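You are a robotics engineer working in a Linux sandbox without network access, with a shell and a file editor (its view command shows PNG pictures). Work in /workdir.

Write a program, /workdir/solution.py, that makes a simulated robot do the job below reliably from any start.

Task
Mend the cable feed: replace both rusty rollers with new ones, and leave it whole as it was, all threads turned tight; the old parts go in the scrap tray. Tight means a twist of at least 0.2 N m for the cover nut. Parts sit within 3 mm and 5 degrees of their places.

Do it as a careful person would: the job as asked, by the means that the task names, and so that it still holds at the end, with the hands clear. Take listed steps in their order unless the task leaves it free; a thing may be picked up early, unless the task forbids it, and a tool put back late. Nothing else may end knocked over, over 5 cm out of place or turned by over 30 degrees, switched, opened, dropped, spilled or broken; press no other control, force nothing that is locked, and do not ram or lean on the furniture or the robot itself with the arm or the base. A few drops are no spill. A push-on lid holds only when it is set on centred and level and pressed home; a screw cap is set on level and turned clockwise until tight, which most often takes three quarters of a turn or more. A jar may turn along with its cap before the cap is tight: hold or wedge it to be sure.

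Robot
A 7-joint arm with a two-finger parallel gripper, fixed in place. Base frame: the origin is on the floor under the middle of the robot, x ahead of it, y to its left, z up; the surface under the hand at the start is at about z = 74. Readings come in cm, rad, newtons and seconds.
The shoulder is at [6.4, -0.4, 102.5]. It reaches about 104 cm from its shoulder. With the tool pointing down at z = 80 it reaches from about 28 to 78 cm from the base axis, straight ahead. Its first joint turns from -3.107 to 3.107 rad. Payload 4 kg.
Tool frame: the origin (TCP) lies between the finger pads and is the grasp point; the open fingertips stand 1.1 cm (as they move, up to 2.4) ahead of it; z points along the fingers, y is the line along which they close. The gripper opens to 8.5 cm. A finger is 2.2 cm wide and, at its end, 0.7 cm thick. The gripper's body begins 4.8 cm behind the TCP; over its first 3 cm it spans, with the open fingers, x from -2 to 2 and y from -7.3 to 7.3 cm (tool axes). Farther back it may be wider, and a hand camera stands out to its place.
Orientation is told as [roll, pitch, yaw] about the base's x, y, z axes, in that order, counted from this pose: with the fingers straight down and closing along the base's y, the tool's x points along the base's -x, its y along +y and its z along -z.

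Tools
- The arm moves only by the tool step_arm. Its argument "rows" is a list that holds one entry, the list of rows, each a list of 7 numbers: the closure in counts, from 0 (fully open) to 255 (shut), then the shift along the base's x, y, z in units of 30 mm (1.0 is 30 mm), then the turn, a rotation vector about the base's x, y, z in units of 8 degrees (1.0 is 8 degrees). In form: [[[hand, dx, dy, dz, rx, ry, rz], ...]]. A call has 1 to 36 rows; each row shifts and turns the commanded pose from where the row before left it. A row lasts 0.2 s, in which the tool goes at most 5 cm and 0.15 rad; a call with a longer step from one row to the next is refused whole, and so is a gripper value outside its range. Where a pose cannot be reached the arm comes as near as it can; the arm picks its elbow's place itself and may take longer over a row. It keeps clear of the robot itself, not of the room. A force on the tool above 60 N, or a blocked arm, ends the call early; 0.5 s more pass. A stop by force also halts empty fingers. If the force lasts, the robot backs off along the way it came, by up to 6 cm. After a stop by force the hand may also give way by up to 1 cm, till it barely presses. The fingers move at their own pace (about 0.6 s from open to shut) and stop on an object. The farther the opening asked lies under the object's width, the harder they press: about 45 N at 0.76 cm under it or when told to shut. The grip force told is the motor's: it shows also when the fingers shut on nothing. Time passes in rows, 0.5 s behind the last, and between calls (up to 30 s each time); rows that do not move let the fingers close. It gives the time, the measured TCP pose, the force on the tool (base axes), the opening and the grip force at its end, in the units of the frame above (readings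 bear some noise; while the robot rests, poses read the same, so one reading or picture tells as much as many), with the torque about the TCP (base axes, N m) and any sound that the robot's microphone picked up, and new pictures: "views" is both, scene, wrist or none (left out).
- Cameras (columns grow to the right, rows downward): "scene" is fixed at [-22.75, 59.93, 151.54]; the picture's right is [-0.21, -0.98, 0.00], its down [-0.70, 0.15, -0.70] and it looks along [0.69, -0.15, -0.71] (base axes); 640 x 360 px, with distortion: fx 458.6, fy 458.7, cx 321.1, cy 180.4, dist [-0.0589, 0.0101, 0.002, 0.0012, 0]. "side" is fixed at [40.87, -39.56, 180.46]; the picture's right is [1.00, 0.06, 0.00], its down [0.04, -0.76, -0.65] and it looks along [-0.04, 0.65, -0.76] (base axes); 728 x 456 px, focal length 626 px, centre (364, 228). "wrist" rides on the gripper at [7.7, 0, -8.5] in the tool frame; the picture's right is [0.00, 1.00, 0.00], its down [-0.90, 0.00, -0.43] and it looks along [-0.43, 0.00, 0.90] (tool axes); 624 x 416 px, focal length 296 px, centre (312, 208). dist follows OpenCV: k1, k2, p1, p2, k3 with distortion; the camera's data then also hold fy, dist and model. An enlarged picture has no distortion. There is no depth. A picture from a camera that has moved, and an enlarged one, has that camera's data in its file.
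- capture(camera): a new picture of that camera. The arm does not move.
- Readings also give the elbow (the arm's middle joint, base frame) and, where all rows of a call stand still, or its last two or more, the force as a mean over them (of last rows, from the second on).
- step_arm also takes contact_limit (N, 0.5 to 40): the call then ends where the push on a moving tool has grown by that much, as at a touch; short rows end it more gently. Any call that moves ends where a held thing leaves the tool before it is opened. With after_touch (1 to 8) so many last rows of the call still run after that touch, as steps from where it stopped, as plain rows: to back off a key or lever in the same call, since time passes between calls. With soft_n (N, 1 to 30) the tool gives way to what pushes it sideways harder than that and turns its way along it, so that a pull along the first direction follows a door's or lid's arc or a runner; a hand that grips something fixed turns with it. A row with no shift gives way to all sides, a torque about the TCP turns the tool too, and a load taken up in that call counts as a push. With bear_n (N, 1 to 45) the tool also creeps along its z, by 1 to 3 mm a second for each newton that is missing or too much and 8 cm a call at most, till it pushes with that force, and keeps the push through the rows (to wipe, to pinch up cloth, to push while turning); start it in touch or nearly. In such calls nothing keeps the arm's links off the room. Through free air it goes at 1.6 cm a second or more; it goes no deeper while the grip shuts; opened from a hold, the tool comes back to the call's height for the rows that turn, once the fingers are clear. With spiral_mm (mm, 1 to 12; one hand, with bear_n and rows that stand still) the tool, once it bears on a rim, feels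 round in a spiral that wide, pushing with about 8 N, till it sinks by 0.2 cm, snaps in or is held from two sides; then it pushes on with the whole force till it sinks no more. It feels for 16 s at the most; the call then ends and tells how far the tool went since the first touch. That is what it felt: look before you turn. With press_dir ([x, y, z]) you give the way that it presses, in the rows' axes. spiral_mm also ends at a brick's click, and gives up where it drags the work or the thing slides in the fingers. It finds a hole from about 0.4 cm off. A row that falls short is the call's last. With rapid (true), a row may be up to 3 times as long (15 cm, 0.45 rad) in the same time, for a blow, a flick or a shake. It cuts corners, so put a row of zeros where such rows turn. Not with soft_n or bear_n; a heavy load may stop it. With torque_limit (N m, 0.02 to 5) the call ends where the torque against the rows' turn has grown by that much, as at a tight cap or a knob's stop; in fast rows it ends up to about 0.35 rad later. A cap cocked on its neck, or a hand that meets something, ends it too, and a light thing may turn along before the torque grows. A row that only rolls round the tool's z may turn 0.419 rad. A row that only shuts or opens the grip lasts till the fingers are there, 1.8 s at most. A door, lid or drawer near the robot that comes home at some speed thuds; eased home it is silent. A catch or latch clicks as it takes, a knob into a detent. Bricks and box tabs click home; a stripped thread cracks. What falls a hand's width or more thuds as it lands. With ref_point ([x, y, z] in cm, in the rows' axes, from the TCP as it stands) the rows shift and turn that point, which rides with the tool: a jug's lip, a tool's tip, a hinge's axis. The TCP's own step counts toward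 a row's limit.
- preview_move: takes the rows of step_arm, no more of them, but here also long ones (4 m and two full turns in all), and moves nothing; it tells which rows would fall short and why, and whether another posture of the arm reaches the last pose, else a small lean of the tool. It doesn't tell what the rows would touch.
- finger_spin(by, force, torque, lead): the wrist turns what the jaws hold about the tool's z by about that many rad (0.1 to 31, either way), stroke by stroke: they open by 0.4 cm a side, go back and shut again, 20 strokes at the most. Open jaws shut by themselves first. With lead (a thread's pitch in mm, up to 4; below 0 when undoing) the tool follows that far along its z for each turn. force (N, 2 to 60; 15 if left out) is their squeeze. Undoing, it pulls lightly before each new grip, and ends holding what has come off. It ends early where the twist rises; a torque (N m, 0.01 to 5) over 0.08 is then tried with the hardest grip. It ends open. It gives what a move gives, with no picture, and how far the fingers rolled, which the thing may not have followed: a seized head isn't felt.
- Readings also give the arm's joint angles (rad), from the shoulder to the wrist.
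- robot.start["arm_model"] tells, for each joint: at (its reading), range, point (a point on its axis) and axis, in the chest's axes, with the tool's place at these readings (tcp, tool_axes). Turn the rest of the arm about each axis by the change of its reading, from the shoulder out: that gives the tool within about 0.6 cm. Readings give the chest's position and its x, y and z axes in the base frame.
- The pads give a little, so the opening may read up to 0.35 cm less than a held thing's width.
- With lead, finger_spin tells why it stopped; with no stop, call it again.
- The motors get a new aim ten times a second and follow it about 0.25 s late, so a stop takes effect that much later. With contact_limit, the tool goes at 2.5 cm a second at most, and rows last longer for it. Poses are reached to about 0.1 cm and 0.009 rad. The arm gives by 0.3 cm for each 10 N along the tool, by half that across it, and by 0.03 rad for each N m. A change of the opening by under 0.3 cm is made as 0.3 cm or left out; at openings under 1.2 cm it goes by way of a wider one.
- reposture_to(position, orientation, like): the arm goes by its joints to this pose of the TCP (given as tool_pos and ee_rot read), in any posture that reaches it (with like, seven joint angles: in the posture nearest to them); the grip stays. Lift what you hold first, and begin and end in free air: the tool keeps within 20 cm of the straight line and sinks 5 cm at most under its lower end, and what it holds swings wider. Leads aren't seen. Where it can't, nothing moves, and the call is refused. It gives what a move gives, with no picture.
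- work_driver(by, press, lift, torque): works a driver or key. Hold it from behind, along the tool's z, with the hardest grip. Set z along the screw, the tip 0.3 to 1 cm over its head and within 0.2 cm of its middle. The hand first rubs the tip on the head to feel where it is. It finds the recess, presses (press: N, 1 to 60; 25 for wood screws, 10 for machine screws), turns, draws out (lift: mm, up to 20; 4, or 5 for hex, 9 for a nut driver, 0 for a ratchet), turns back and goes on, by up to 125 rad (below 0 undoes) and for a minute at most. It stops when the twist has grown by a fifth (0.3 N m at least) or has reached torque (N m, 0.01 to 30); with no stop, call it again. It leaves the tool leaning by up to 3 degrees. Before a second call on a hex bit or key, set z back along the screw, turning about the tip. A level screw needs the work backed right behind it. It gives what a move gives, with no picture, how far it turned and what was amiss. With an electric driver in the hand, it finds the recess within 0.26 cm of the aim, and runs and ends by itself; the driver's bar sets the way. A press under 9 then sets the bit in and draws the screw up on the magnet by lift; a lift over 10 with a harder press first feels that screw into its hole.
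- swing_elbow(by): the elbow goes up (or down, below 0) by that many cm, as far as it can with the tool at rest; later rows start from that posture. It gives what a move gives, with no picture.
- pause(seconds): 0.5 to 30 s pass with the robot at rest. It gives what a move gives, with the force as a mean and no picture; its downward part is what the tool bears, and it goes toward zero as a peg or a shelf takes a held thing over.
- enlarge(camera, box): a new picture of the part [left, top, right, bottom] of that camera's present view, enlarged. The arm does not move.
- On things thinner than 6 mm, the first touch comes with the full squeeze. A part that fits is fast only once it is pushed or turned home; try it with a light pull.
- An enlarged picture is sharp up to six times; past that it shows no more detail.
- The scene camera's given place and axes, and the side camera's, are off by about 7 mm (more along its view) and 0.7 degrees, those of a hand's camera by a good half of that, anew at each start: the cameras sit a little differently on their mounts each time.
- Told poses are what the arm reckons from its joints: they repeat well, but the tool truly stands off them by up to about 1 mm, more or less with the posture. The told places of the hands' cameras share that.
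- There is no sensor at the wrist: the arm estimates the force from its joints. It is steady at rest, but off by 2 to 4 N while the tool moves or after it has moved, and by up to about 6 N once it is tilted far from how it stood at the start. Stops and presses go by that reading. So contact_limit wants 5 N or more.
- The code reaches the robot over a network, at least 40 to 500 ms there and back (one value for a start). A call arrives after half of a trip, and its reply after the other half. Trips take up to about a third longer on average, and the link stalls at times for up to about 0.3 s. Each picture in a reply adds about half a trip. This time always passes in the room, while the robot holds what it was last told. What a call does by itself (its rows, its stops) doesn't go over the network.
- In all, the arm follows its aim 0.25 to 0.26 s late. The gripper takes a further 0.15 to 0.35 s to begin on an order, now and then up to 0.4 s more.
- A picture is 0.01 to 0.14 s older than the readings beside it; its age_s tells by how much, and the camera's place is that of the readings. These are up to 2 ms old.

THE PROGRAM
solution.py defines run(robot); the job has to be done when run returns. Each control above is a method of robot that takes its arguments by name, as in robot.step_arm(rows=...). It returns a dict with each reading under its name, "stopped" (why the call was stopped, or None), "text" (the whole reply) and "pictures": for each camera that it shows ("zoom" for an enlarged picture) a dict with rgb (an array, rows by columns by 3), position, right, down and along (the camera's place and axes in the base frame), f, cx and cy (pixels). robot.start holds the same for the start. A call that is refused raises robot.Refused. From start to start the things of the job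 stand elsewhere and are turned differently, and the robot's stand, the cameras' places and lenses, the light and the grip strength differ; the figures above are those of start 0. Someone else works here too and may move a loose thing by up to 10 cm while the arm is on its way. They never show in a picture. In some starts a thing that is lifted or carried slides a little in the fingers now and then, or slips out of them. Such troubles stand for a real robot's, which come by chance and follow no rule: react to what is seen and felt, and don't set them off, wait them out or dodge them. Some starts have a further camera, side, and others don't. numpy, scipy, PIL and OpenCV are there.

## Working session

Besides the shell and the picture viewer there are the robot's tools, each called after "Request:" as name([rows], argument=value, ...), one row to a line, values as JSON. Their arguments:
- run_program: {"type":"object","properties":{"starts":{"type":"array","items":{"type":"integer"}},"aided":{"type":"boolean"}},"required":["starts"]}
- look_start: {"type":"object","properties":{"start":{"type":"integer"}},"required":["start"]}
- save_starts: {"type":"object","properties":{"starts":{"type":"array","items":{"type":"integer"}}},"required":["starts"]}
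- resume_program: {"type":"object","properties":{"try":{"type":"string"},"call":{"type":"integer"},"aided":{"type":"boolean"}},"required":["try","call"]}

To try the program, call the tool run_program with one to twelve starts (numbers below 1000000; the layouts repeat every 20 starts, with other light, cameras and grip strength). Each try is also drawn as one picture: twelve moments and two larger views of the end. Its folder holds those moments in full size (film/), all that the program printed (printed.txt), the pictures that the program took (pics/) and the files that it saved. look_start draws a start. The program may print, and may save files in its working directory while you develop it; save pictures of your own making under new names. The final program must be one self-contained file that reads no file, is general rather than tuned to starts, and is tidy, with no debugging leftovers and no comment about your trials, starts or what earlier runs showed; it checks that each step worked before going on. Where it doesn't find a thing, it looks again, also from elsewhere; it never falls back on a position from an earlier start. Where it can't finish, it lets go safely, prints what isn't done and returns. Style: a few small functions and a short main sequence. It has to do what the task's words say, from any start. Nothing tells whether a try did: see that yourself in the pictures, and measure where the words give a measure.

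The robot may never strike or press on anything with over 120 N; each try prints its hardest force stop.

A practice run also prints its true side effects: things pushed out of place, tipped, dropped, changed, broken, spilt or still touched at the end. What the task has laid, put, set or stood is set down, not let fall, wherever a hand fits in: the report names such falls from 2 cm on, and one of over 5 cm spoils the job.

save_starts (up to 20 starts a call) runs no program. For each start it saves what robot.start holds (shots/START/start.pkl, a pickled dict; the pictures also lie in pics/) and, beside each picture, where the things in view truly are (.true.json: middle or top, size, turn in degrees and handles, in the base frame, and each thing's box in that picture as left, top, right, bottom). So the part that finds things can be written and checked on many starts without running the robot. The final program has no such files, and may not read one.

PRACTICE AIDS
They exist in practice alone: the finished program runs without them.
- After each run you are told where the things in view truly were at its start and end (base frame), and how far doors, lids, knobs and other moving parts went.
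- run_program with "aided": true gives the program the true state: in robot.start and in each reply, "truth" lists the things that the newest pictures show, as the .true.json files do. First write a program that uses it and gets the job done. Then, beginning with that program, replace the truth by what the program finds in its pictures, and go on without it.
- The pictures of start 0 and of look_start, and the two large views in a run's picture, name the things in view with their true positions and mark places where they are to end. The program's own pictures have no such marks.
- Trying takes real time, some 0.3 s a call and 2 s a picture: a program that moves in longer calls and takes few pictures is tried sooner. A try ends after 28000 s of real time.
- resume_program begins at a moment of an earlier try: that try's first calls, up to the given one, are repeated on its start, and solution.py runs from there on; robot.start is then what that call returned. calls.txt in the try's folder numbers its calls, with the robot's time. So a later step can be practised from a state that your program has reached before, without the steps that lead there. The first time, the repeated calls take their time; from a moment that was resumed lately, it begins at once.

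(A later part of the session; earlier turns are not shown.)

```bash
cd /workdir; for s in 0 2 5 8; do echo == $s; grep "OUTCOME\|PRINT\|CRASH\| tip " runs/018_start$s/log.txt | sed 's/array//g; s/  */ /g; s/[()]//g; s/OUTCOME//' | grep -v " end " | cut -c1-150 | head -50; done
```

```text
== 0
 339.7 #147  drop nut [ 3.2 -2.8 13. ]
 360.6 #156  found None truth [[-14.8, -0.5, 0.8], 0, [-26.6, -19.2, -72.6], 90]
 378.5 #162  found None truth [[-14.8, -0.5, 0.8], 0, [-26.6, -19.2, -72.6], 90]
 420.0 #174  found None truth [[-14.8, -0.5, 0.8], 0, [-26.6, -19.2, -72.6], 90]
 452.1 #180  found None truth [[-14.8, -0.5, 0.8], 0, [-26.6, -19.2, -72.6], 90]
 452.1 #180 PRINT The fallen nut is not to be seen.
 478.3 #195  drop nut [-6.5 -2. 13. ]
 524.5 #210  found [-5.1, -3.5, 1.7], 14 truth [[-5. , -3.5, 1.6], 0, [-26.6, -19.2, -72.6], 90]
 614.6 #240  found [-5.3, -9.9, 0.8], 1 truth [[ -5.5, -10. , 0.8], 0, [-26.6, -19.2, -72.6], 90]
 653.8 #256  drop nut [-5.6 -8. 11. ]
 699.6 #272  found [ -8. , -10.1, 1.5], 88 truth [[ -8. , -10.3, 1.4], 90, [-26.6, -19.2, -72.6], 90]
 746.2 #288 tip nut [25.8 44.07 75.42] [-1. -0.02 0.03] -> None
 783.4 #300  found [-20.3, -5.7, 0.8], 5 truth [[-20.4, -5.8, 0.8], 0, [-26.6, -19.2, -72.6], 90]
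 822.7 #316  drop nut [ 4.4 -3.3 11.1]
 842.9 #326  found None truth [[-16.7, -39. , -73.2], 180, [-26.6, -19.2, -72.6], 90]
 861.5 #332  found None truth [[-16.7, -39. , -73.2], 180, [-26.6, -19.2, -72.6], 90]
 879.6 #338  found None truth [[-16.7, -39. , -73.2], 180, [-26.6, -19.2, -72.6], 90]
 899.4 #344  found None truth [[-16.7, -39. , -73.2], 180, [-26.6, -19.2, -72.6], 90]
 899.4 #344 PRINT The fallen nut is not to be seen.
1043.1 #427  drop new roller [-1.4 -8.4 10.9]
1097.3 #443  found [ 7.2, -7.2, 1. ], 5 truth [[-0.1, 2. , 4.3], 0, [11. , -9.8, 0.9], 0, [ 7.3, -7.3, 0.9], 0]
1133.1 #458  drop new roller [ 4.5 -7. 9.5]
1186.8 #473  found [ 4.8, -7.1, 1. ], 169 truth [[-0.1, 2. , 4.3], 0, [11. , -9.8, 0.9], 0, [ 4.5, -7.2, 0.9], 0]
1226.7 #489  drop new roller [ 5.4 -0.8 11. ]
1276.3 #504  found None truth [[-0.1, 2. , 4.3], 0, [11. , -9.8, 0.9], 0, [ 14.6, -10.1, 1.7], 90]
1341.9 #516  found None truth [[-0.1, 2. , 4.3], 0, [11. , -9.8, 0.9], 0, [ 14.6, -10.1, 1.7], 90]
1370.9 #522  found None truth [[11. , -9.8, 0.9], 0, [ 14.6, -10.1, 1.7], 90]
1435.7 #534  found None truth [[-0.1, 2. , 4.3], 0, [11. , -9.8, 0.9], 0, [ 14.6, -10.1, 1.7], 90]
1435.7 #534 PRINT The fallen new roller is not to be seen.
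1482.6 #550  drop new roller [ 2.2 -4.4 10.9]
1532.8 #566  found [ 9.6, -11.5, 0.9], 12 truth [[-0.1, 2. , 4.3], 0, [ 9.3, -11.6, 0.9], 0, [ 14.8, -10.2, 1.7], 90]
== 2
 314.6 #149  drop nut [-6.3 -2. 11. ]
 352.6 #164  found None truth [[-5.4, -9.8, 0.7], 0, [-8.7, -1.6, 2.1], 90]
 396.3 #176  found None truth [[-5.4, -9.8, 0.7], 0, [-8.7, -1.6, 2.1], 90]
 449.9 #188  found [-8.3, -1.1, 2.2], 94 truth [[-5.4, -9.8, 0.7], 0, [-8.7, -1.6, 2.1], 90]
 499.6 #204 tip nut [42.51 33.07 76.15] [-1. -0.07 -0.06] -> None
 536.4 #216  found [-22.4, -2.8, 0.8], 177 truth [[-5.4, -9.8, 0.7], 0, [-22.4, -2.8, 0.7], 180]
 584.9 #232 tip nut [31.32 41.84 74.78] [-0.05 -0. -1. ] -> None
 621.0 #244  found [-26.9, -10.8, 0.8], 8 truth [[-5.4, -9.8, 0.7], 0, [-27. , -10.9, 0.7], 0]
 657.2 #260  drop nut [-11.3 -2.5 11. ]
 701.0 #276  found [-9.9, -7.4, 0.8], 3 truth [[-5.4, -9.8, 0.7], 0, [-9.8, -7.5, 0.7], 0]
 735.9 #291  drop nut [-11.1 -0.4 11.4]
 777.2 #307  found [-8.5, -1.1, 1.6], 178 truth [[-5.4, -9.8, 0.7], 0, [-8.5, -1.1, 1.5], 180]
 824.2 #323 tip nut [42.41 33.2 75.59] [ 0.04 0. -1. ] -> None
 860.1 #335  found [-21.1, -1.6, 0.8], 176 truth [[-5.4, -9.8, 0.7], 0, [-21.1, -1.8, 0.7], 180]
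 907.1 #351 tip nut [33.09 41.68 74.76] [ 0.07 -0. -1. ] -> None
 943.4 #363  found [-26.6, -9.4, 0.8], 7 truth [[-5.4, -9.8, 0.7], 0, [-26.6, -9.5, 0.7], 0]
 978.7 #378  drop nut [-7.2 -4.1 12.9]
1019.2 #393  found [ -5.6, -10.5, 1.9], 152 truth [[ -5.5, -10.5, 0.7], 0, [ 20.2, -16.5, 1.2], 92]
1047.8 #398  mishap the fingers did not close on the nut
1091.5 #414  found [ -5.4, -10.6, 1.9], 153 truth [[ -5.3, -10.6, 0.7], 0, [ 20.2, -16.5, 1.2], 92]
1118.1 #419  mishap the fingers did not close on the nut
1161.2 #435  found [ -5.4, -10.7, 1.9], 155 truth [[ -5.2, -10.7, 0.7], 0, [ 20.2, -16.5, 1.2], 92]
1188.9 #440  mishap the fingers did not close on the nut
1231.4 #456  found [ -4.5, -11.6, 0.8], 3 truth [[ -4.5, -11.6, 0.7], 0, [ 20.2, -16.5, 1.2], 92]
1356.8 #531  pick failed the new roller slipped out of the fingers
1406.5 #546  found [-15.1, -5.3, 0.9], 12 truth [[-0. , 2.2, 4.2], 0, [-15.3, -5.4, 0.8], 0, [-12.7, -0.2, 0.8], 0]
1441.0 #561  drop new roller [-7.1 -2.6 13. ]
1492.7 #575  found None truth [[-0. , 2.2, 4.2], 0, [-19.3, 6.2, -73.2], 0, [-12.7, -0.2, 0.8], 0]
1559.1 #587  found None truth [[-0. , 2.2, 4.2], 0, [-19.3, 6.2, -73.2], 0, [-12.7, -0.2, 0.8], 0]
1622.6 #599  found None truth [[-0. , 2.2, 4.2], 0, [-19.3, 6.2, -73.2], 0, [-12.7, -0.2, 0.8], 0]
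1654.9 #605  found None truth [[-19.3, 6.2, -73.2], 0, [-12.7, -0.2, 0.8], 0]
1654.9 #605 PRINT The fallen new roller is not to be seen.
1690.5 #617  pick failed the new roller slipped out of the fingers
1744.3 #633  found [-13.4, -0.4, 0.9], 167 truth [[-0. , 2.2, 4.2], 0, [-19.3, 6.2, -73.2], 0, [-13.5, -0.6, 0.8], 0]
1778.5 #648  drop new roller [ 1.6 -2.5 13. ]
1829.6 #662  found [ 4.1, -9.9, 1.3], 159 truth [[-0. , 2.2, 4.2], 0, [-19.3, 6.2, -73.2], 0, [ 4.2, -9.9, 1.3], 22]
1913.7 #692  found [-12. , -11.5, 0.9], 11 truth [[-19.3, 6.2, -73.2], 0, [-12.1, -11.6, 0.8], 0]
== 5
 339.1 #144  drop nut [ 9.6 0.8 13. ]
 358.5 #153  found None truth [[-14.7, -2.4, 0.8], 0, [-5.6, 8.9, 1.4], 90]
 377.1 #159  found None truth [[-14.7, -2.4, 0.8], 0, [-5.6, 8.9, 1.4], 90]
 418.5 #171  found None truth [[-14.7, -2.4, 0.8], 0, [-5.6, 8.9, 1.4], 90]
 450.1 #177  found None truth [[-14.7, -2.4, 0.8], 0, [-5.6, 8.9, 1.4], 90]
 450.1 #177 PRINT The fallen nut is not to be seen.
 475.1 #193  drop nut [-9.3 -4.7 11. ]
 493.3 #203  found None truth [[-32.6, -10.7, 0.8], 180, [-5.6, 8.9, 1.4], 90]
 517.8 #209  found None truth [[-32.6, -10.7, 0.8], 180, [-5.6, 8.9, 1.4], 90]
 535.6 #215  found None truth [[-32.6, -10.7, 0.8], 180, [-5.6, 8.9, 1.4], 90]
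 554.5 #221  found None truth [[-32.6, -10.7, 0.8], 180, [-5.6, 8.9, 1.4], 90]
 554.5 #221 PRINT The fallen nut is not to be seen.
 569.6 #230  pick failed the nut lies upside down
 613.4 #246  found [-32.6, -10.6, 0.7], 176 truth [[-32.6, -10.7, 0.8], 180, [-5.6, 8.9, 1.4], 90]
 663.8 #262 tip nut [25.75 57.66 74.65] [ 0.04 0.06 -1. ] -> None
 700.6 #274  found None truth [[-17.4, -8.1, 1.3], 90, [-5.6, 8.9, 1.4], 90]
 730.8 #280  found None truth [[-17.4, -8.1, 1.3], 90, [-5.6, 8.9, 1.4], 90]
 771.3 #292  found None truth [[-17.4, -8.1, 1.3], 90, [-5.6, 8.9, 1.4], 90]
 800.6 #298  found None truth [[-17.4, -8.1, 1.3], 90, [-5.6, 8.9, 1.4], 90]
 800.6 #298 PRINT The fallen nut is not to be seen.
 841.1 #313  pick failed the arm could not follow its path
 843.8 #315 PRINT While letting go: the arm could not follow its path
 862.9 #327 PRINT take off the cover: the cover slipped out of the fingers
 993.1 #410  drop new roller [ 1.8 -5.1 11. ]
1041.8 #425  found [ 3.6, -7. , 1.4], 162 truth [[-0.1, 2.1, 4.3], 0, [-11. , 3.7, 0.9], 0, [ 3.6, -7. , 1.4], 160]
1135.7 #454  found [ 13.4, -11.6, 0.9], 176 truth [[-0.1, 2.1, 4.3], 0, [-11. , 3.7, 0.9], 0, [ 3.6, -7. , 1.4], 160]
1176.8 #470  drop new roller [-7.9 -3.9 11. ]
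1229.3 #485  found [-10.8, -10.6, 0.9], 169 truth [[-0.1, 2.1, 4.3], 0, [-11. , 3.7, 0.9], 0, [-10.9, -10.6, 0.9], 180]
1269.5 #500  drop new roller [-4.4 -5.8 11.5]
1321.3 #516  found [ -5.4, -10.9, 1.4], 21 truth [[-0.1, 2.1, 4.3], 0, [-11. , 3.7, 0.9], 0, [ -5.5, -11. , 1.5], 157]
1413.0 #546  found [-12.1, -11.4, 0.9], 172 truth [[-0.1, 2.1, 4.3], 0, [-11. , 3.7, 0.9], 0, [-12.3, -11.5, 0.9], 180]
1452.2 #561  drop new roller [ 3.2 -5.6 13. ]
1502.6 #575  found [ 1.5, -11.9, 1.4], 164 truth [[-0.1, 2.1, 4.3], 0, [-11. , 3.7, 0.9], 0, [15.5, -8. , 1.7], 90]
1544.2 #589  mishap something is in the way of the new roller
1610.0 #615  found [-14.3, -2.6, 1.3], 165 truth [[-0.1, 2.1, 4.3], 0, [-11. , 3.7, 0.9], 0, [15.5, -8. , 1.7], 90]
1639.5 #621  mishap the new roller slipped out of the fingers
1691.3 #637  found [-14.2, -2.5, 1.2], 163 truth [[-0.1, 2.1, 4.3], 0, [-11. , 3.7, 0.9], 0, [15.5, -8. , 1.7], 90]
1787.4 #667  found [-22.6, -3.8, 1.3], 10 truth [[-11. , 3.7, 0.9], 0, [15.5, -8. , 1.7], 90]
1831.7 #681  mishap something is in the way of the new roller
1900.2 #707  found [-34.7, -11.7, 1.3], 165 truth [[-11. , 3.7, 0.9], 0, [15.5, -8. , 1.7], 90]
1936.2 #718  mishap the arm could not follow its path
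1944.2 #723 PRINT While letting go: the arm could not follow its path
1954.7 #731 PRINT While letting go: something is in the way of the new roller
2020.6 #757  found [-21.2, -3.2, 1.2], 170 truth [[-0.1, 2.1, 4.3], 0, [-11. , 3.7, 0.9], 0, [15.5, -8. , 1.7], 90]
2112.4 #787  found [-28.8, -5.8, 1.3], 14 truth [[-11. , 3.7, 0.9], 0, [15.5, -8. , 1.7], 90]
2211.6 #817  found [-36.3, -8.1, 1.4], 156 truth [[-11. , 3.7, 0.9], 0, [15.5, -8. , 1.7], 90]
2251.6 #828  mishap the arm could not follow its path
== 8
 319.3 #145  drop nut [ 3.2 -3.8 10.9]
 338.3 #154  found None truth [[-14.6, -0.6, 0.7], 0, [ -3.3, -39.1, -68.7], 180]
 355.2 #160  found None truth [[-14.6, -0.6, 0.7], 0, [ -3.3, -39.1, -68.7], 180]
 395.9 #172  found None truth [[-14.6, -0.6, 0.7], 0, [ -3.3, -39.1, -68.7], 180]
 426.6 #178  found None truth [[-14.6, -0.6, 0.7], 0, [ -3.3, -39.1, -68.7], 180]
 426.6 #178 PRINT The fallen nut is not to be seen.
 449.9 #193  drop nut [-11.3 -2.5 11.2]
 493.9 #209  found [-9.8, -2.9, 0.9], 9 truth [[-9.7, -2.9, 0.9], 11, [ -3.3, -39.1, -68.7], 180]
 531.8 #225  drop nut [ 7.4 -1.3 11. ]
 575.5 #241  found [13.9, 0.4, 0.7], 175 truth [[13.9, 0.5, 0.7], 180, [ -3.3, -39.1, -68.7], 180]
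 625.2 #257 tip nut [55.64 21.94 74.72] [-0.01 -0.09 -1. ] -> None
 660.9 #269  found [-19.2, -3.6, 0.7], 173 truth [[-19.2, -3.5, 0.7], 180, [ -3.3, -39.1, -68.7], 180]
 709.0 #285 tip nut [29.49 42.5 74.75] [ 0.06 -0.1 -0.99] -> None
 746.3 #297  found [-25. , -10.8, 0.8], 2 truth [[-25. , -10.8, 0.7], 0, [ -3.3, -39.1, -68.7], 180]
 786.1 #313  drop nut [11.6 -3.6 11.1]
 828.3 #329  found [18.2, -3.6, 0.7], 178 truth [[18.3, -3.6, 0.7], 180, [ -3.3, -39.1, -68.7], 180]
 880.0 #345 tip nut [55.91 16.03 74.73] [-0.04 -0.01 -1. ] -> None
 917.0 #357  found [-21.9, -6.5, 0.8], 1 truth [[-21.9, -6.5, 0.7], 0, [ -3.3, -39.1, -68.7], 180]
1057.9 #438  drop new roller [-3.5 -7.6 11. ]
1107.9 #453  found [-3.7, -6.7, 1.3], 13 truth [[0. , 2.2, 4.2], 0, [-12.8, -8.9, 0.8], 0, [-3.7, -6.8, 1.2], 16]
1198.6 #483  found [-14.4, -1.2, 0.9], 170 truth [[0. , 2.2, 4.2], 0, [-12.8, -8.9, 0.8], 0, [-14.5, -1.3, 0.8], 0]
1238.9 #498  drop new roller [-7.1 -4.8 13. ]
1289.6 #512  found [-6.9, -7.4, 0.9], 8 truth [[0. , 2.2, 4.2], 0, [-12.8, -8.9, 0.8], 0, [-6.8, -7.3, 0.8], 180]
1331.0 #528  drop new roller [-9.8 -1.3 11. ]
1380.0 #543  found [-18.8, -1.9, 0.9], 169 truth [[0. , 2.2, 4.2], 0, [-12.8, -8.9, 0.8], 0, [-18.9, -2. , 0.8], 0]
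1420.7 #559  drop new roller [ 4.8 -0.4 11. ]
1469.3 #574  found None truth [[0. , 2.2, 4.2], 0, [-12.8, -8.9, 0.8], 0, [ 7.5, -35.9, -73.2], 0]
1536.7 #586  found None truth [[0. , 2.2, 4.2], 0, [-12.8, -8.9, 0.8], 0, [ 7.5, -35.9, -73.2], 0]
1598.2 #598  found None truth [[0. , 2.2, 4.2], 0, [-12.8, -8.9, 0.8], 0, [ 7.5, -35.9, -73.2], 0]
1657.8 #610  found None truth [[0. , 2.2, 4.2], 0, [-12.8, -8.9, 0.8], 0, [ 7.5, -35.9, -73.2], 0]
1657.8 #610 PRINT The fallen new roller is not to be seen.
```

```bash
cd /workdir; wc -l src/main.py; sed -n 1,330p src/main.py
```

```text
1009 src/main.py
"""Mends the cable feed: both rusty rollers go to the scrap tray and new ones take their places.

Lengths are in cm and angles in degrees, in the base frame. Every part shows concentric rings on
its top; the wrist camera finds them on the bench, on the feed and between the fingers.
"""
from collections import namedtuple
from functools import partial
from itertools import combinations, product

import cv2
import numpy as np
from scipy import ndimage
from scipy.optimize import least_squares
from scipy.spatial.transform import Rotation

UP = np.array([0.0, 0.0, 1.0])
LEVEL = Rotation.identity()
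TRIES = 6

# The robot.
SHOULDER = np.array([6.0, 0.0, 102.5])
ARM_REACH, HAND_LENGTH, FULL_OPENING = 71.5, 31.3, 8.5
FINGER_OUTLINE = np.array([(x, y, 0) for x in (-1.1, 1.1) for y in (-4.5, -3, -1.5, 1.5, 3, 4.5)])
HAND_OUTLINE = np.array([(-10, -3, 0), (-10, 3, 0), (-2, -7, 0), (-2, 7, 0), (2, -7, 0), (2, 7, 0)])

# The bench and the feed. Heights count from the bench; the feed's u axis runs through its studs.
ROUGH_BENCH_Z = 74.0
CARRY_HEIGHT, TRAVEL_HEIGHT, SURVEY_HEIGHT = 7.5, 13.0, 28.0
PLATE_HEIGHT, BODY_HEIGHT, ROLLER_HEIGHT, STUD_HEIGHT, COVER_HEIGHT = 0.7, 3.3, 5.1, 7.68, 8.4
PLATE_HALF_SIZE, STUD_U = np.array([8.8, 4.5]), 5.2
THREAD_PITCH, THREAD_LENGTH, STROKE = 0.1, 0.6, 280
TIGHT_TORQUE = 0.45
TRAY_SIZE, TRAY_RIM, TRAY_FLOOR = np.array([14.0, 11.0]), 2.8, 0.4


class Mishap(Exception):
    """A step did not go as it should."""


# ---------------------------------------------------------------- colours and parts

def tint(colours):
    """Redness and yellowness, both regardless of brightness."""
    logs = np.log(colours + 4)
    return logs[..., 0] - logs[..., 1], logs[..., 1] - logs[..., 2]


def tinted(redness, yellowness):
    """A test for colours whose tint lies within the two ranges."""
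    def test(colours):
        red, yellow = tint(colours)
        return (redness[0] < red) & (red < redness[1]) & (yellowness[0] < yellow) & (yellow < yellowness[1])
    return test


is_yellow = tinted((-0.1, 0.4), (0.33, 9))
is_red = tinted((0.8, 9), (-9, 0.45))
is_rust = tinted((0.28, 1.0), (-0.1, 0.8))
is_green = tinted((-9, -0.25), (0, 9))
is_grey = tinted((-0.25, 0.16), (-0.3, 0.18))


def is_wood(colours):
    red, yellow = tint(colours)
    return (red + yellow > 0.24) & (red < 0.38) & (yellow < 0.62)


# grip: the TCP over the part's top; depth: how far the part slides down into its seat;
# rings: what shows from above, as (sideways shift, height over the top, radius);
# circles: the edges all round the part, as (height over the middle, radius); colour holds within band.
Part = namedtuple("Part", "name height width grip depth rings circles colour band")
NUT = Part("nut", height=1.5, width=2.46, grip=1.15, depth=0.9, colour=is_yellow, band=(0.45, 1.0),
           rings=((0, 0, 0.34), (0, 0, 1.163)),
           circles=((0.75, 0.34), (0.75, 1.2), (-0.15, 1.22), (-0.75, 0.62), (-0.75, 0.38)))
UPTURNED_NUT = NUT._replace(rings=((0, 0, 0.62),))
ROLLER = Part("new roller", height=1.7, width=3.15, grip=0.95, depth=1.9, colour=is_grey, band=(0.55, 1.45),
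              rings=((0, 0, 0.757), (0, 0, 1.178)), circles=tuple(product((-0.85, 0.85), (0.757, 1.178, 1.57))))
RUSTY = ROLLER._replace(name="rusty roller", colour=is_rust, band=(1.25, 1.5))
STUD_HOLES = tuple((u, *ring) for u in (-STUD_U, STUD_U) for ring in ((-2.36, 0.34), (-2.25, 0.45)))
COVER = Part("cover", height=3.0, width=3.0, grip=0.45, depth=2.3, colour=is_grey, band=(1.3, 2.3),
             rings=((0, 0, 1.18), (0, 0, 1.41), (0, -0.09, 1.5), *STUD_HOLES), circles=())


# ---------------------------------------------------------------- geometry

def yawed(angle):
    return Rotation.from_euler("z", angle, degrees=True)


def pitched(angle):
    """Leans the hand about the line along which it closes; the camera rises with the angle."""
    return Rotation.from_euler("y", angle, degrees=True)


def heading(vector):
    return np.degrees(np.arctan2(vector[1], vector[0]))


def nearest_angle(angle, to, period=360):
    return to + (angle - to + period / 2) % period - period / 2


def apart(a, b):
    """Horizontal distance."""
    return np.linalg.norm((a - b)[..., :2], axis=-1)


def unit(vectors):
    return vectors / np.linalg.norm(vectors, axis=-1, keepdims=True)


def at_height(point, z):
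    return np.array([point[0], point[1], z])


def lean(turn):
    return np.degrees(np.arccos(np.clip(turn.apply(UP)[2], -1, 1)))


def easy_yaw(point):
    """The yaw that puts the wrist joint in the middle of its range."""
    return heading(point - SHOULDER) - 180


def upright(point, yaw):
    """The hand's orientation: straight down, or leaning outward where the point is too far for that."""
    rise = point[2] + HAND_LENGTH - SHOULDER[2]
    missing = apart(point, SHOULDER) - np.sqrt(ARM_REACH ** 2 - rise ** 2)
    axis = yawed(easy_yaw(point)).apply([0, 1, 0])
    return Rotation.from_rotvec(axis * np.arcsin(np.clip(missing / HAND_LENGTH, 0, 0.6))) * yawed(yaw)


def plane_grid(centre, half, step, turn=LEVEL):
    ticks = np.arange(-round(half / step), round(half / step) + 1) * step
    return centre + np.stack(np.meshgrid(ticks, ticks, [0.0]), axis=-1)[:, :, 0] @ turn.as_matrix().T


# ---------------------------------------------------------------- pictures

class View:
    """A picture together with the pose of its camera."""

    def __init__(self, picture, position, axes):
        self.rgb = picture["rgb"].astype(np.float32)
        self.position, self.axes = position, axes
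        self.focal, self.centre = picture["f"], np.array([picture["cx"], picture["cy"]]) - 0.5

    def pixels(self, points):
        local = (points - self.position) @ self.axes
        return local[..., :2] / np.maximum(local[..., 2:], 1e-3) * self.focal + self.centre

    def colours(self, grid):
        """The colours seen at a grid of points; NaN outside the picture."""
        pixels = self.pixels(grid).astype(np.float32)
        return cv2.remap(self.rgb, pixels, None, cv2.INTER_LINEAR, borderValue=(np.nan,) * 3)

    def sample(self, field, points):
        """The values at the points of a field that is laid over the picture; 0 outside it."""
        return ndimage.map_coordinates(field.T, np.moveaxis(self.pixels(points), -1, 0), order=0)


def told_pose(picture):
    return np.array(picture["position"]), np.array([picture[axis] for axis in ("right", "down", "along")]).T


def correlate(image, kernel):
    return cv2.filter2D(np.float32(image), -1, kernel, borderType=cv2.BORDER_CONSTANT)


def edge_field(colours):
    """Complex numbers whose angle is twice that of an edge's normal, and whose size is near 1 on a clear edge."""
    image = cv2.GaussianBlur(np.log(colours + 10), (0, 0), 0.8)
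    slope = np.nan_to_num(cv2.Sobel(image, -1, 1, 0) + 1j * cv2.Sobel(image, -1, 0, 1)) / 8
    return (slope ** 2).sum(2) / ((abs(slope) ** 2).sum(2) + 0.03 ** 2)


def ring_score(colours, radii, step):
    """For each cell of a grid, how well edges run round it at all of the radii (1 at best)."""
    edges, scores = edge_field(colours), []
    offset = plane_grid(0, max(radii) + 2 * step, step) @ [1, 1j, 0]
    for radius in radii:
        weight = np.exp(-((abs(offset) - radius) / step) ** 2)
        kernel = np.exp(2j * np.angle(offset)) * weight / weight.sum()
        scores.append(correlate(edges.real, kernel.real) + correlate(edges.imag, kernel.imag))
    return np.min(scores, axis=0)


def spot(view, part, around, reach):
    """The tops of such parts seen at the height of a point and within reach of it, the nearest first."""
    step = 0.06 if reach < 10 else 0.1
    grid = plane_grid(around, reach + 2.5, step)
    colours = view.colours(grid)
    score = ring_score(colours, [radius for *_, radius in part.rings[:2]], step)
    peaks = (score > 0.5) & (score == ndimage.maximum_filter(score, 21)) & (apart(grid, around) <= reach)
    distance = apart(plane_grid(0, part.band[1], step), 0)
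    band = (part.band[0] < distance) & (distance < part.band[1])
    coloured = correlate(part.colour(colours), band / band.sum()) > 0.55
    return sorted(grid[peaks & coloured], key=partial(apart, around))


def cover_turn(view, top, turn):
    """Of the cover's two possible orientations the one nearer to turn, found from its stud holes."""
    shift, height, radius = COVER.rings[-1]
    grid = plane_grid(top + turn.apply(height * UP), 6.6, 0.06, turn)
    score = ndimage.gaussian_filter(ring_score(view.colours(grid), [radius], 0.06), 2)
    angles = np.radians(np.arange(-90, 90, 0.5))
    holes = np.array([np.cos(angles), -np.sin(angles)]) * shift / 0.06
    match = sum(ndimage.map_coordinates(score, len(score) // 2 + side * holes, order=1) for side in (-1, 1))
    return turn * Rotation.from_rotvec(angles[match.argmax()] * UP), match.max()


def fit_rings(view, part, top, turn, slack):
    """Refines a part's pose on the edges of its rings. slack: how freely it shifts (3) and turns (3)."""
    angle = np.tile(np.linspace(0, 2 * np.pi, 60, endpoint=False), len(part.rings))
    outward = np.c_[np.cos(angle), np.sin(angle), 0 * angle]
    shift, height, radius = np.repeat(part.rings, 60, axis=0).T
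    middle = np.c_[0 * shift, shift, height]

    def pose(change):
        return top + (change * slack)[:3], turn * Rotation.from_rotvec((change * slack)[3:], degrees=True)

    def misfit(change, rays):
        origin, axes = pose(change)
        eye, rays = axes.inv().apply(view.position - origin), axes.inv().apply(rays)
        hits = eye + rays[:, None] * ((height[::60] - eye[2]) / rays[:, 2:])[..., None]
        return np.r_[abs(np.linalg.norm(hits - middle[::60], axis=2) - radius[::60]).min(1), 0.01 * change]

    change = np.zeros(6)
    for reach in (0.2, 0.12, 0.08):
        origin, axes = pose(change)
        spokes = middle[:, None] + outward[:, None] * (radius[:, None] + np.linspace(-reach, reach, 41))[..., None]
        spokes = origin + spokes @ axes.as_matrix().T
        slope = ndimage.gaussian_filter1d(np.sqrt(view.colours(spokes)), 0.3 / reach, axis=1, order=1)
        edges = spokes[np.arange(len(spokes)), np.nan_to_num(np.linalg.norm(slope, axis=2)).argmax(1)]
        fit = least_squares(misfit, change, args=(edges - view.position,), loss="cauchy", f_scale=0.02)
        change = fit.x
    return *pose(change), np.mean(np.exp(-(fit.fun[:-6] / 0.025) ** 2))


def standing_pose(view, part, top, yaw):
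    """The exact top and yaw of a part that stands level at about this place."""
    turn = cover_turn(view, top, yawed(yaw))[0] if part is COVER else yawed(yaw)
    top, turn, _ = fit_rings(view, part, top, turn, (0.5, 0.5, 0, 0, 0, 5 * (part is COVER)))
    return top, heading(turn.apply([1, 0, 0]))


def leaning_pose(view, part, middles, turn, leans, slack):
    """The top and turn of a part near one of the middles, leaning by about one of leans, and how well they fit."""
    matches = []
    for middle, plane in product(middles, turn * Rotation.from_rotvec(leans, degrees=True)):
        grid = plane_grid(middle, 3.3, 0.07, plane)
        score = ring_score(view.colours(grid), [radius for *_, radius in part.rings[:2]], 0.07)
        top = grid.reshape(-1, 3)[score.argmax()]
        plane, holes = cover_turn(view, top, plane) if part is COVER else (plane, 0)
        matches.append((score.max() + holes, top, plane))
    fits = [fit_rings(view, part, top, plane, (*slack, 5 * (part is COVER)))
            for _, top, plane in sorted(matches, key=lambda match: -match[0])[:8]]
    return max(fits, key=lambda fit: fit[2] - 0.003 * lean(turn.inv() * fit[1]))


def outline(part, middles, axes, eye):
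    """Yields the edges that a part shows in each of its poses, as points, their directions and their weights."""
    sight, angles = unit(eye - middles), np.radians(np.arange(15, 360, 30))[:, None]
    side, facing = unit(np.cross(axes, sight)), (axes * sight).sum(2)
    outward = np.cross(side, axes) * np.cos(angles) + side * np.sin(angles)
    rims = [height for height, radius in part.circles if radius > 0.45 * part.width]
    for height, radius in part.circles:
        shown = (np.sign(height) * facing > 0.25) | (radius > 0.45 * part.width) & (np.cos(angles.T) > 0)
        yield middles + height * axes + radius * outward, np.cross(axes, outward), np.sqrt(radius) * shown
    for flank in (-part.width / 2, part.width / 2):
        points = middles + flank * side + np.linspace(*rims, 5)[1:-1, None] * axes
        yield points, axes, np.full(3, 0.8 * np.ptp(rims)) * (1 - facing ** 2)


def outline_score(view, part, poses, blur):
    """For each pose, how much of the part's outline lies on edges: above 0.25 for a true match."""
    edges, total, weights = ndimage.gaussian_filter(edge_field(view.rgb), blur), 0, 0
    for points, directions, weight in outline(part, poses[:, None, :3], poses[:, None, 3:], view.position):
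        tangent = np.angle((view.pixels(points + 0.01 * directions) - view.pixels(points)) @ [1, 1j])
        match = -(view.sample(edges, points) * np.exp(-2j * tangent)).real
        total, weights = total + (weight * (match - 0.3)).sum(1), weights + weight.sum(1)
    return total / np.sqrt(30 * weights)


def lying_pose(views, part, low, high, possible):
    """The middle, axis and score of a part that lies anyhow in a box, by a random search among possible poses."""
    random = np.random.default_rng(0)
    middles = random.uniform(low, high, (2_000_000, 3))
    masks = [cv2.blur(np.float32(part.colour(view.rgb) & ~is_wood(view.rgb)), (15, 15)) for view in views]
    middles = middles[np.median([view.sample(mask, middles) for view, mask in zip(views, masks)], axis=0) > 0.4]
    poses = np.c_[middles, random.normal(size=middles.shape)]
    for spread, keep in zip(np.geomspace(0.25, 0.02, 10), np.geomspace(3000, 30, 10).astype(int)):
        poses[:, 3:] = unit(poses[:, 3:])
        poses = poses[possible(poses[:, :3], poses[:, 3:])][:60_000]
        if not len(poses):
            return None, None, 0
        scores = np.mean([outline_score(view, part, poses, 0.8 + 7 * spread) for view in views], axis=0)
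        best = poses[np.argsort(-scores)[:keep]]
        poses = np.concatenate([best] + [random.normal(best, spread) for _ in range(5)])
    return best[0, :3], best[0, 3:], scores.max()


def stud_tip(view, nut_top):
    """The middle of the steel stud in a yellow nut, which is all that holds blue there."""
    grid = plane_grid(nut_top, 0.6, 0.02)
    blue = np.nan_to_num(view.colours(grid)[..., 2]) * (apart(grid, nut_top) < 0.6)
    weight = np.maximum(blue - (blue.max() + np.median(blue)) / 2, 0) ** 0.5 + 1e-9
    return np.average(grid.reshape(-1, 3), axis=0, weights=weight.ravel())


def red_bearing(start):
    """The direction from the shoulder in which the first pictures show red, the feed's colour."""
    grid = plane_grid(at_height(SHOULDER, ROUGH_BENCH_Z + 3), 80, 0.5)
    red = np.concatenate([grid[is_red(View(picture, *told_pose(picture)).colours(grid))]
                          for picture in start["pictures"].values()])
    return heading((np.median(red, axis=0) if len(red) else np.array(start["tool_pos"])) - SHOULDER)


# ---------------------------------------------------------------- the arm

class Arm:
    """The robot with its hand camera. Moves start from the measured pose, so errors do not add up."""

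    def __init__(self, robot):
        self.robot, self.closure, self.held, self.fallen = robot, 0.0, None, None
        self.read(robot.start)
        position, axes = told_pose(robot.start["pictures"]["wrist"])
        self.mount = self.turn.inv().apply(position - self.at), self.turn.inv() * Rotation.from_matrix(axes)

    def read(self, reply):
```

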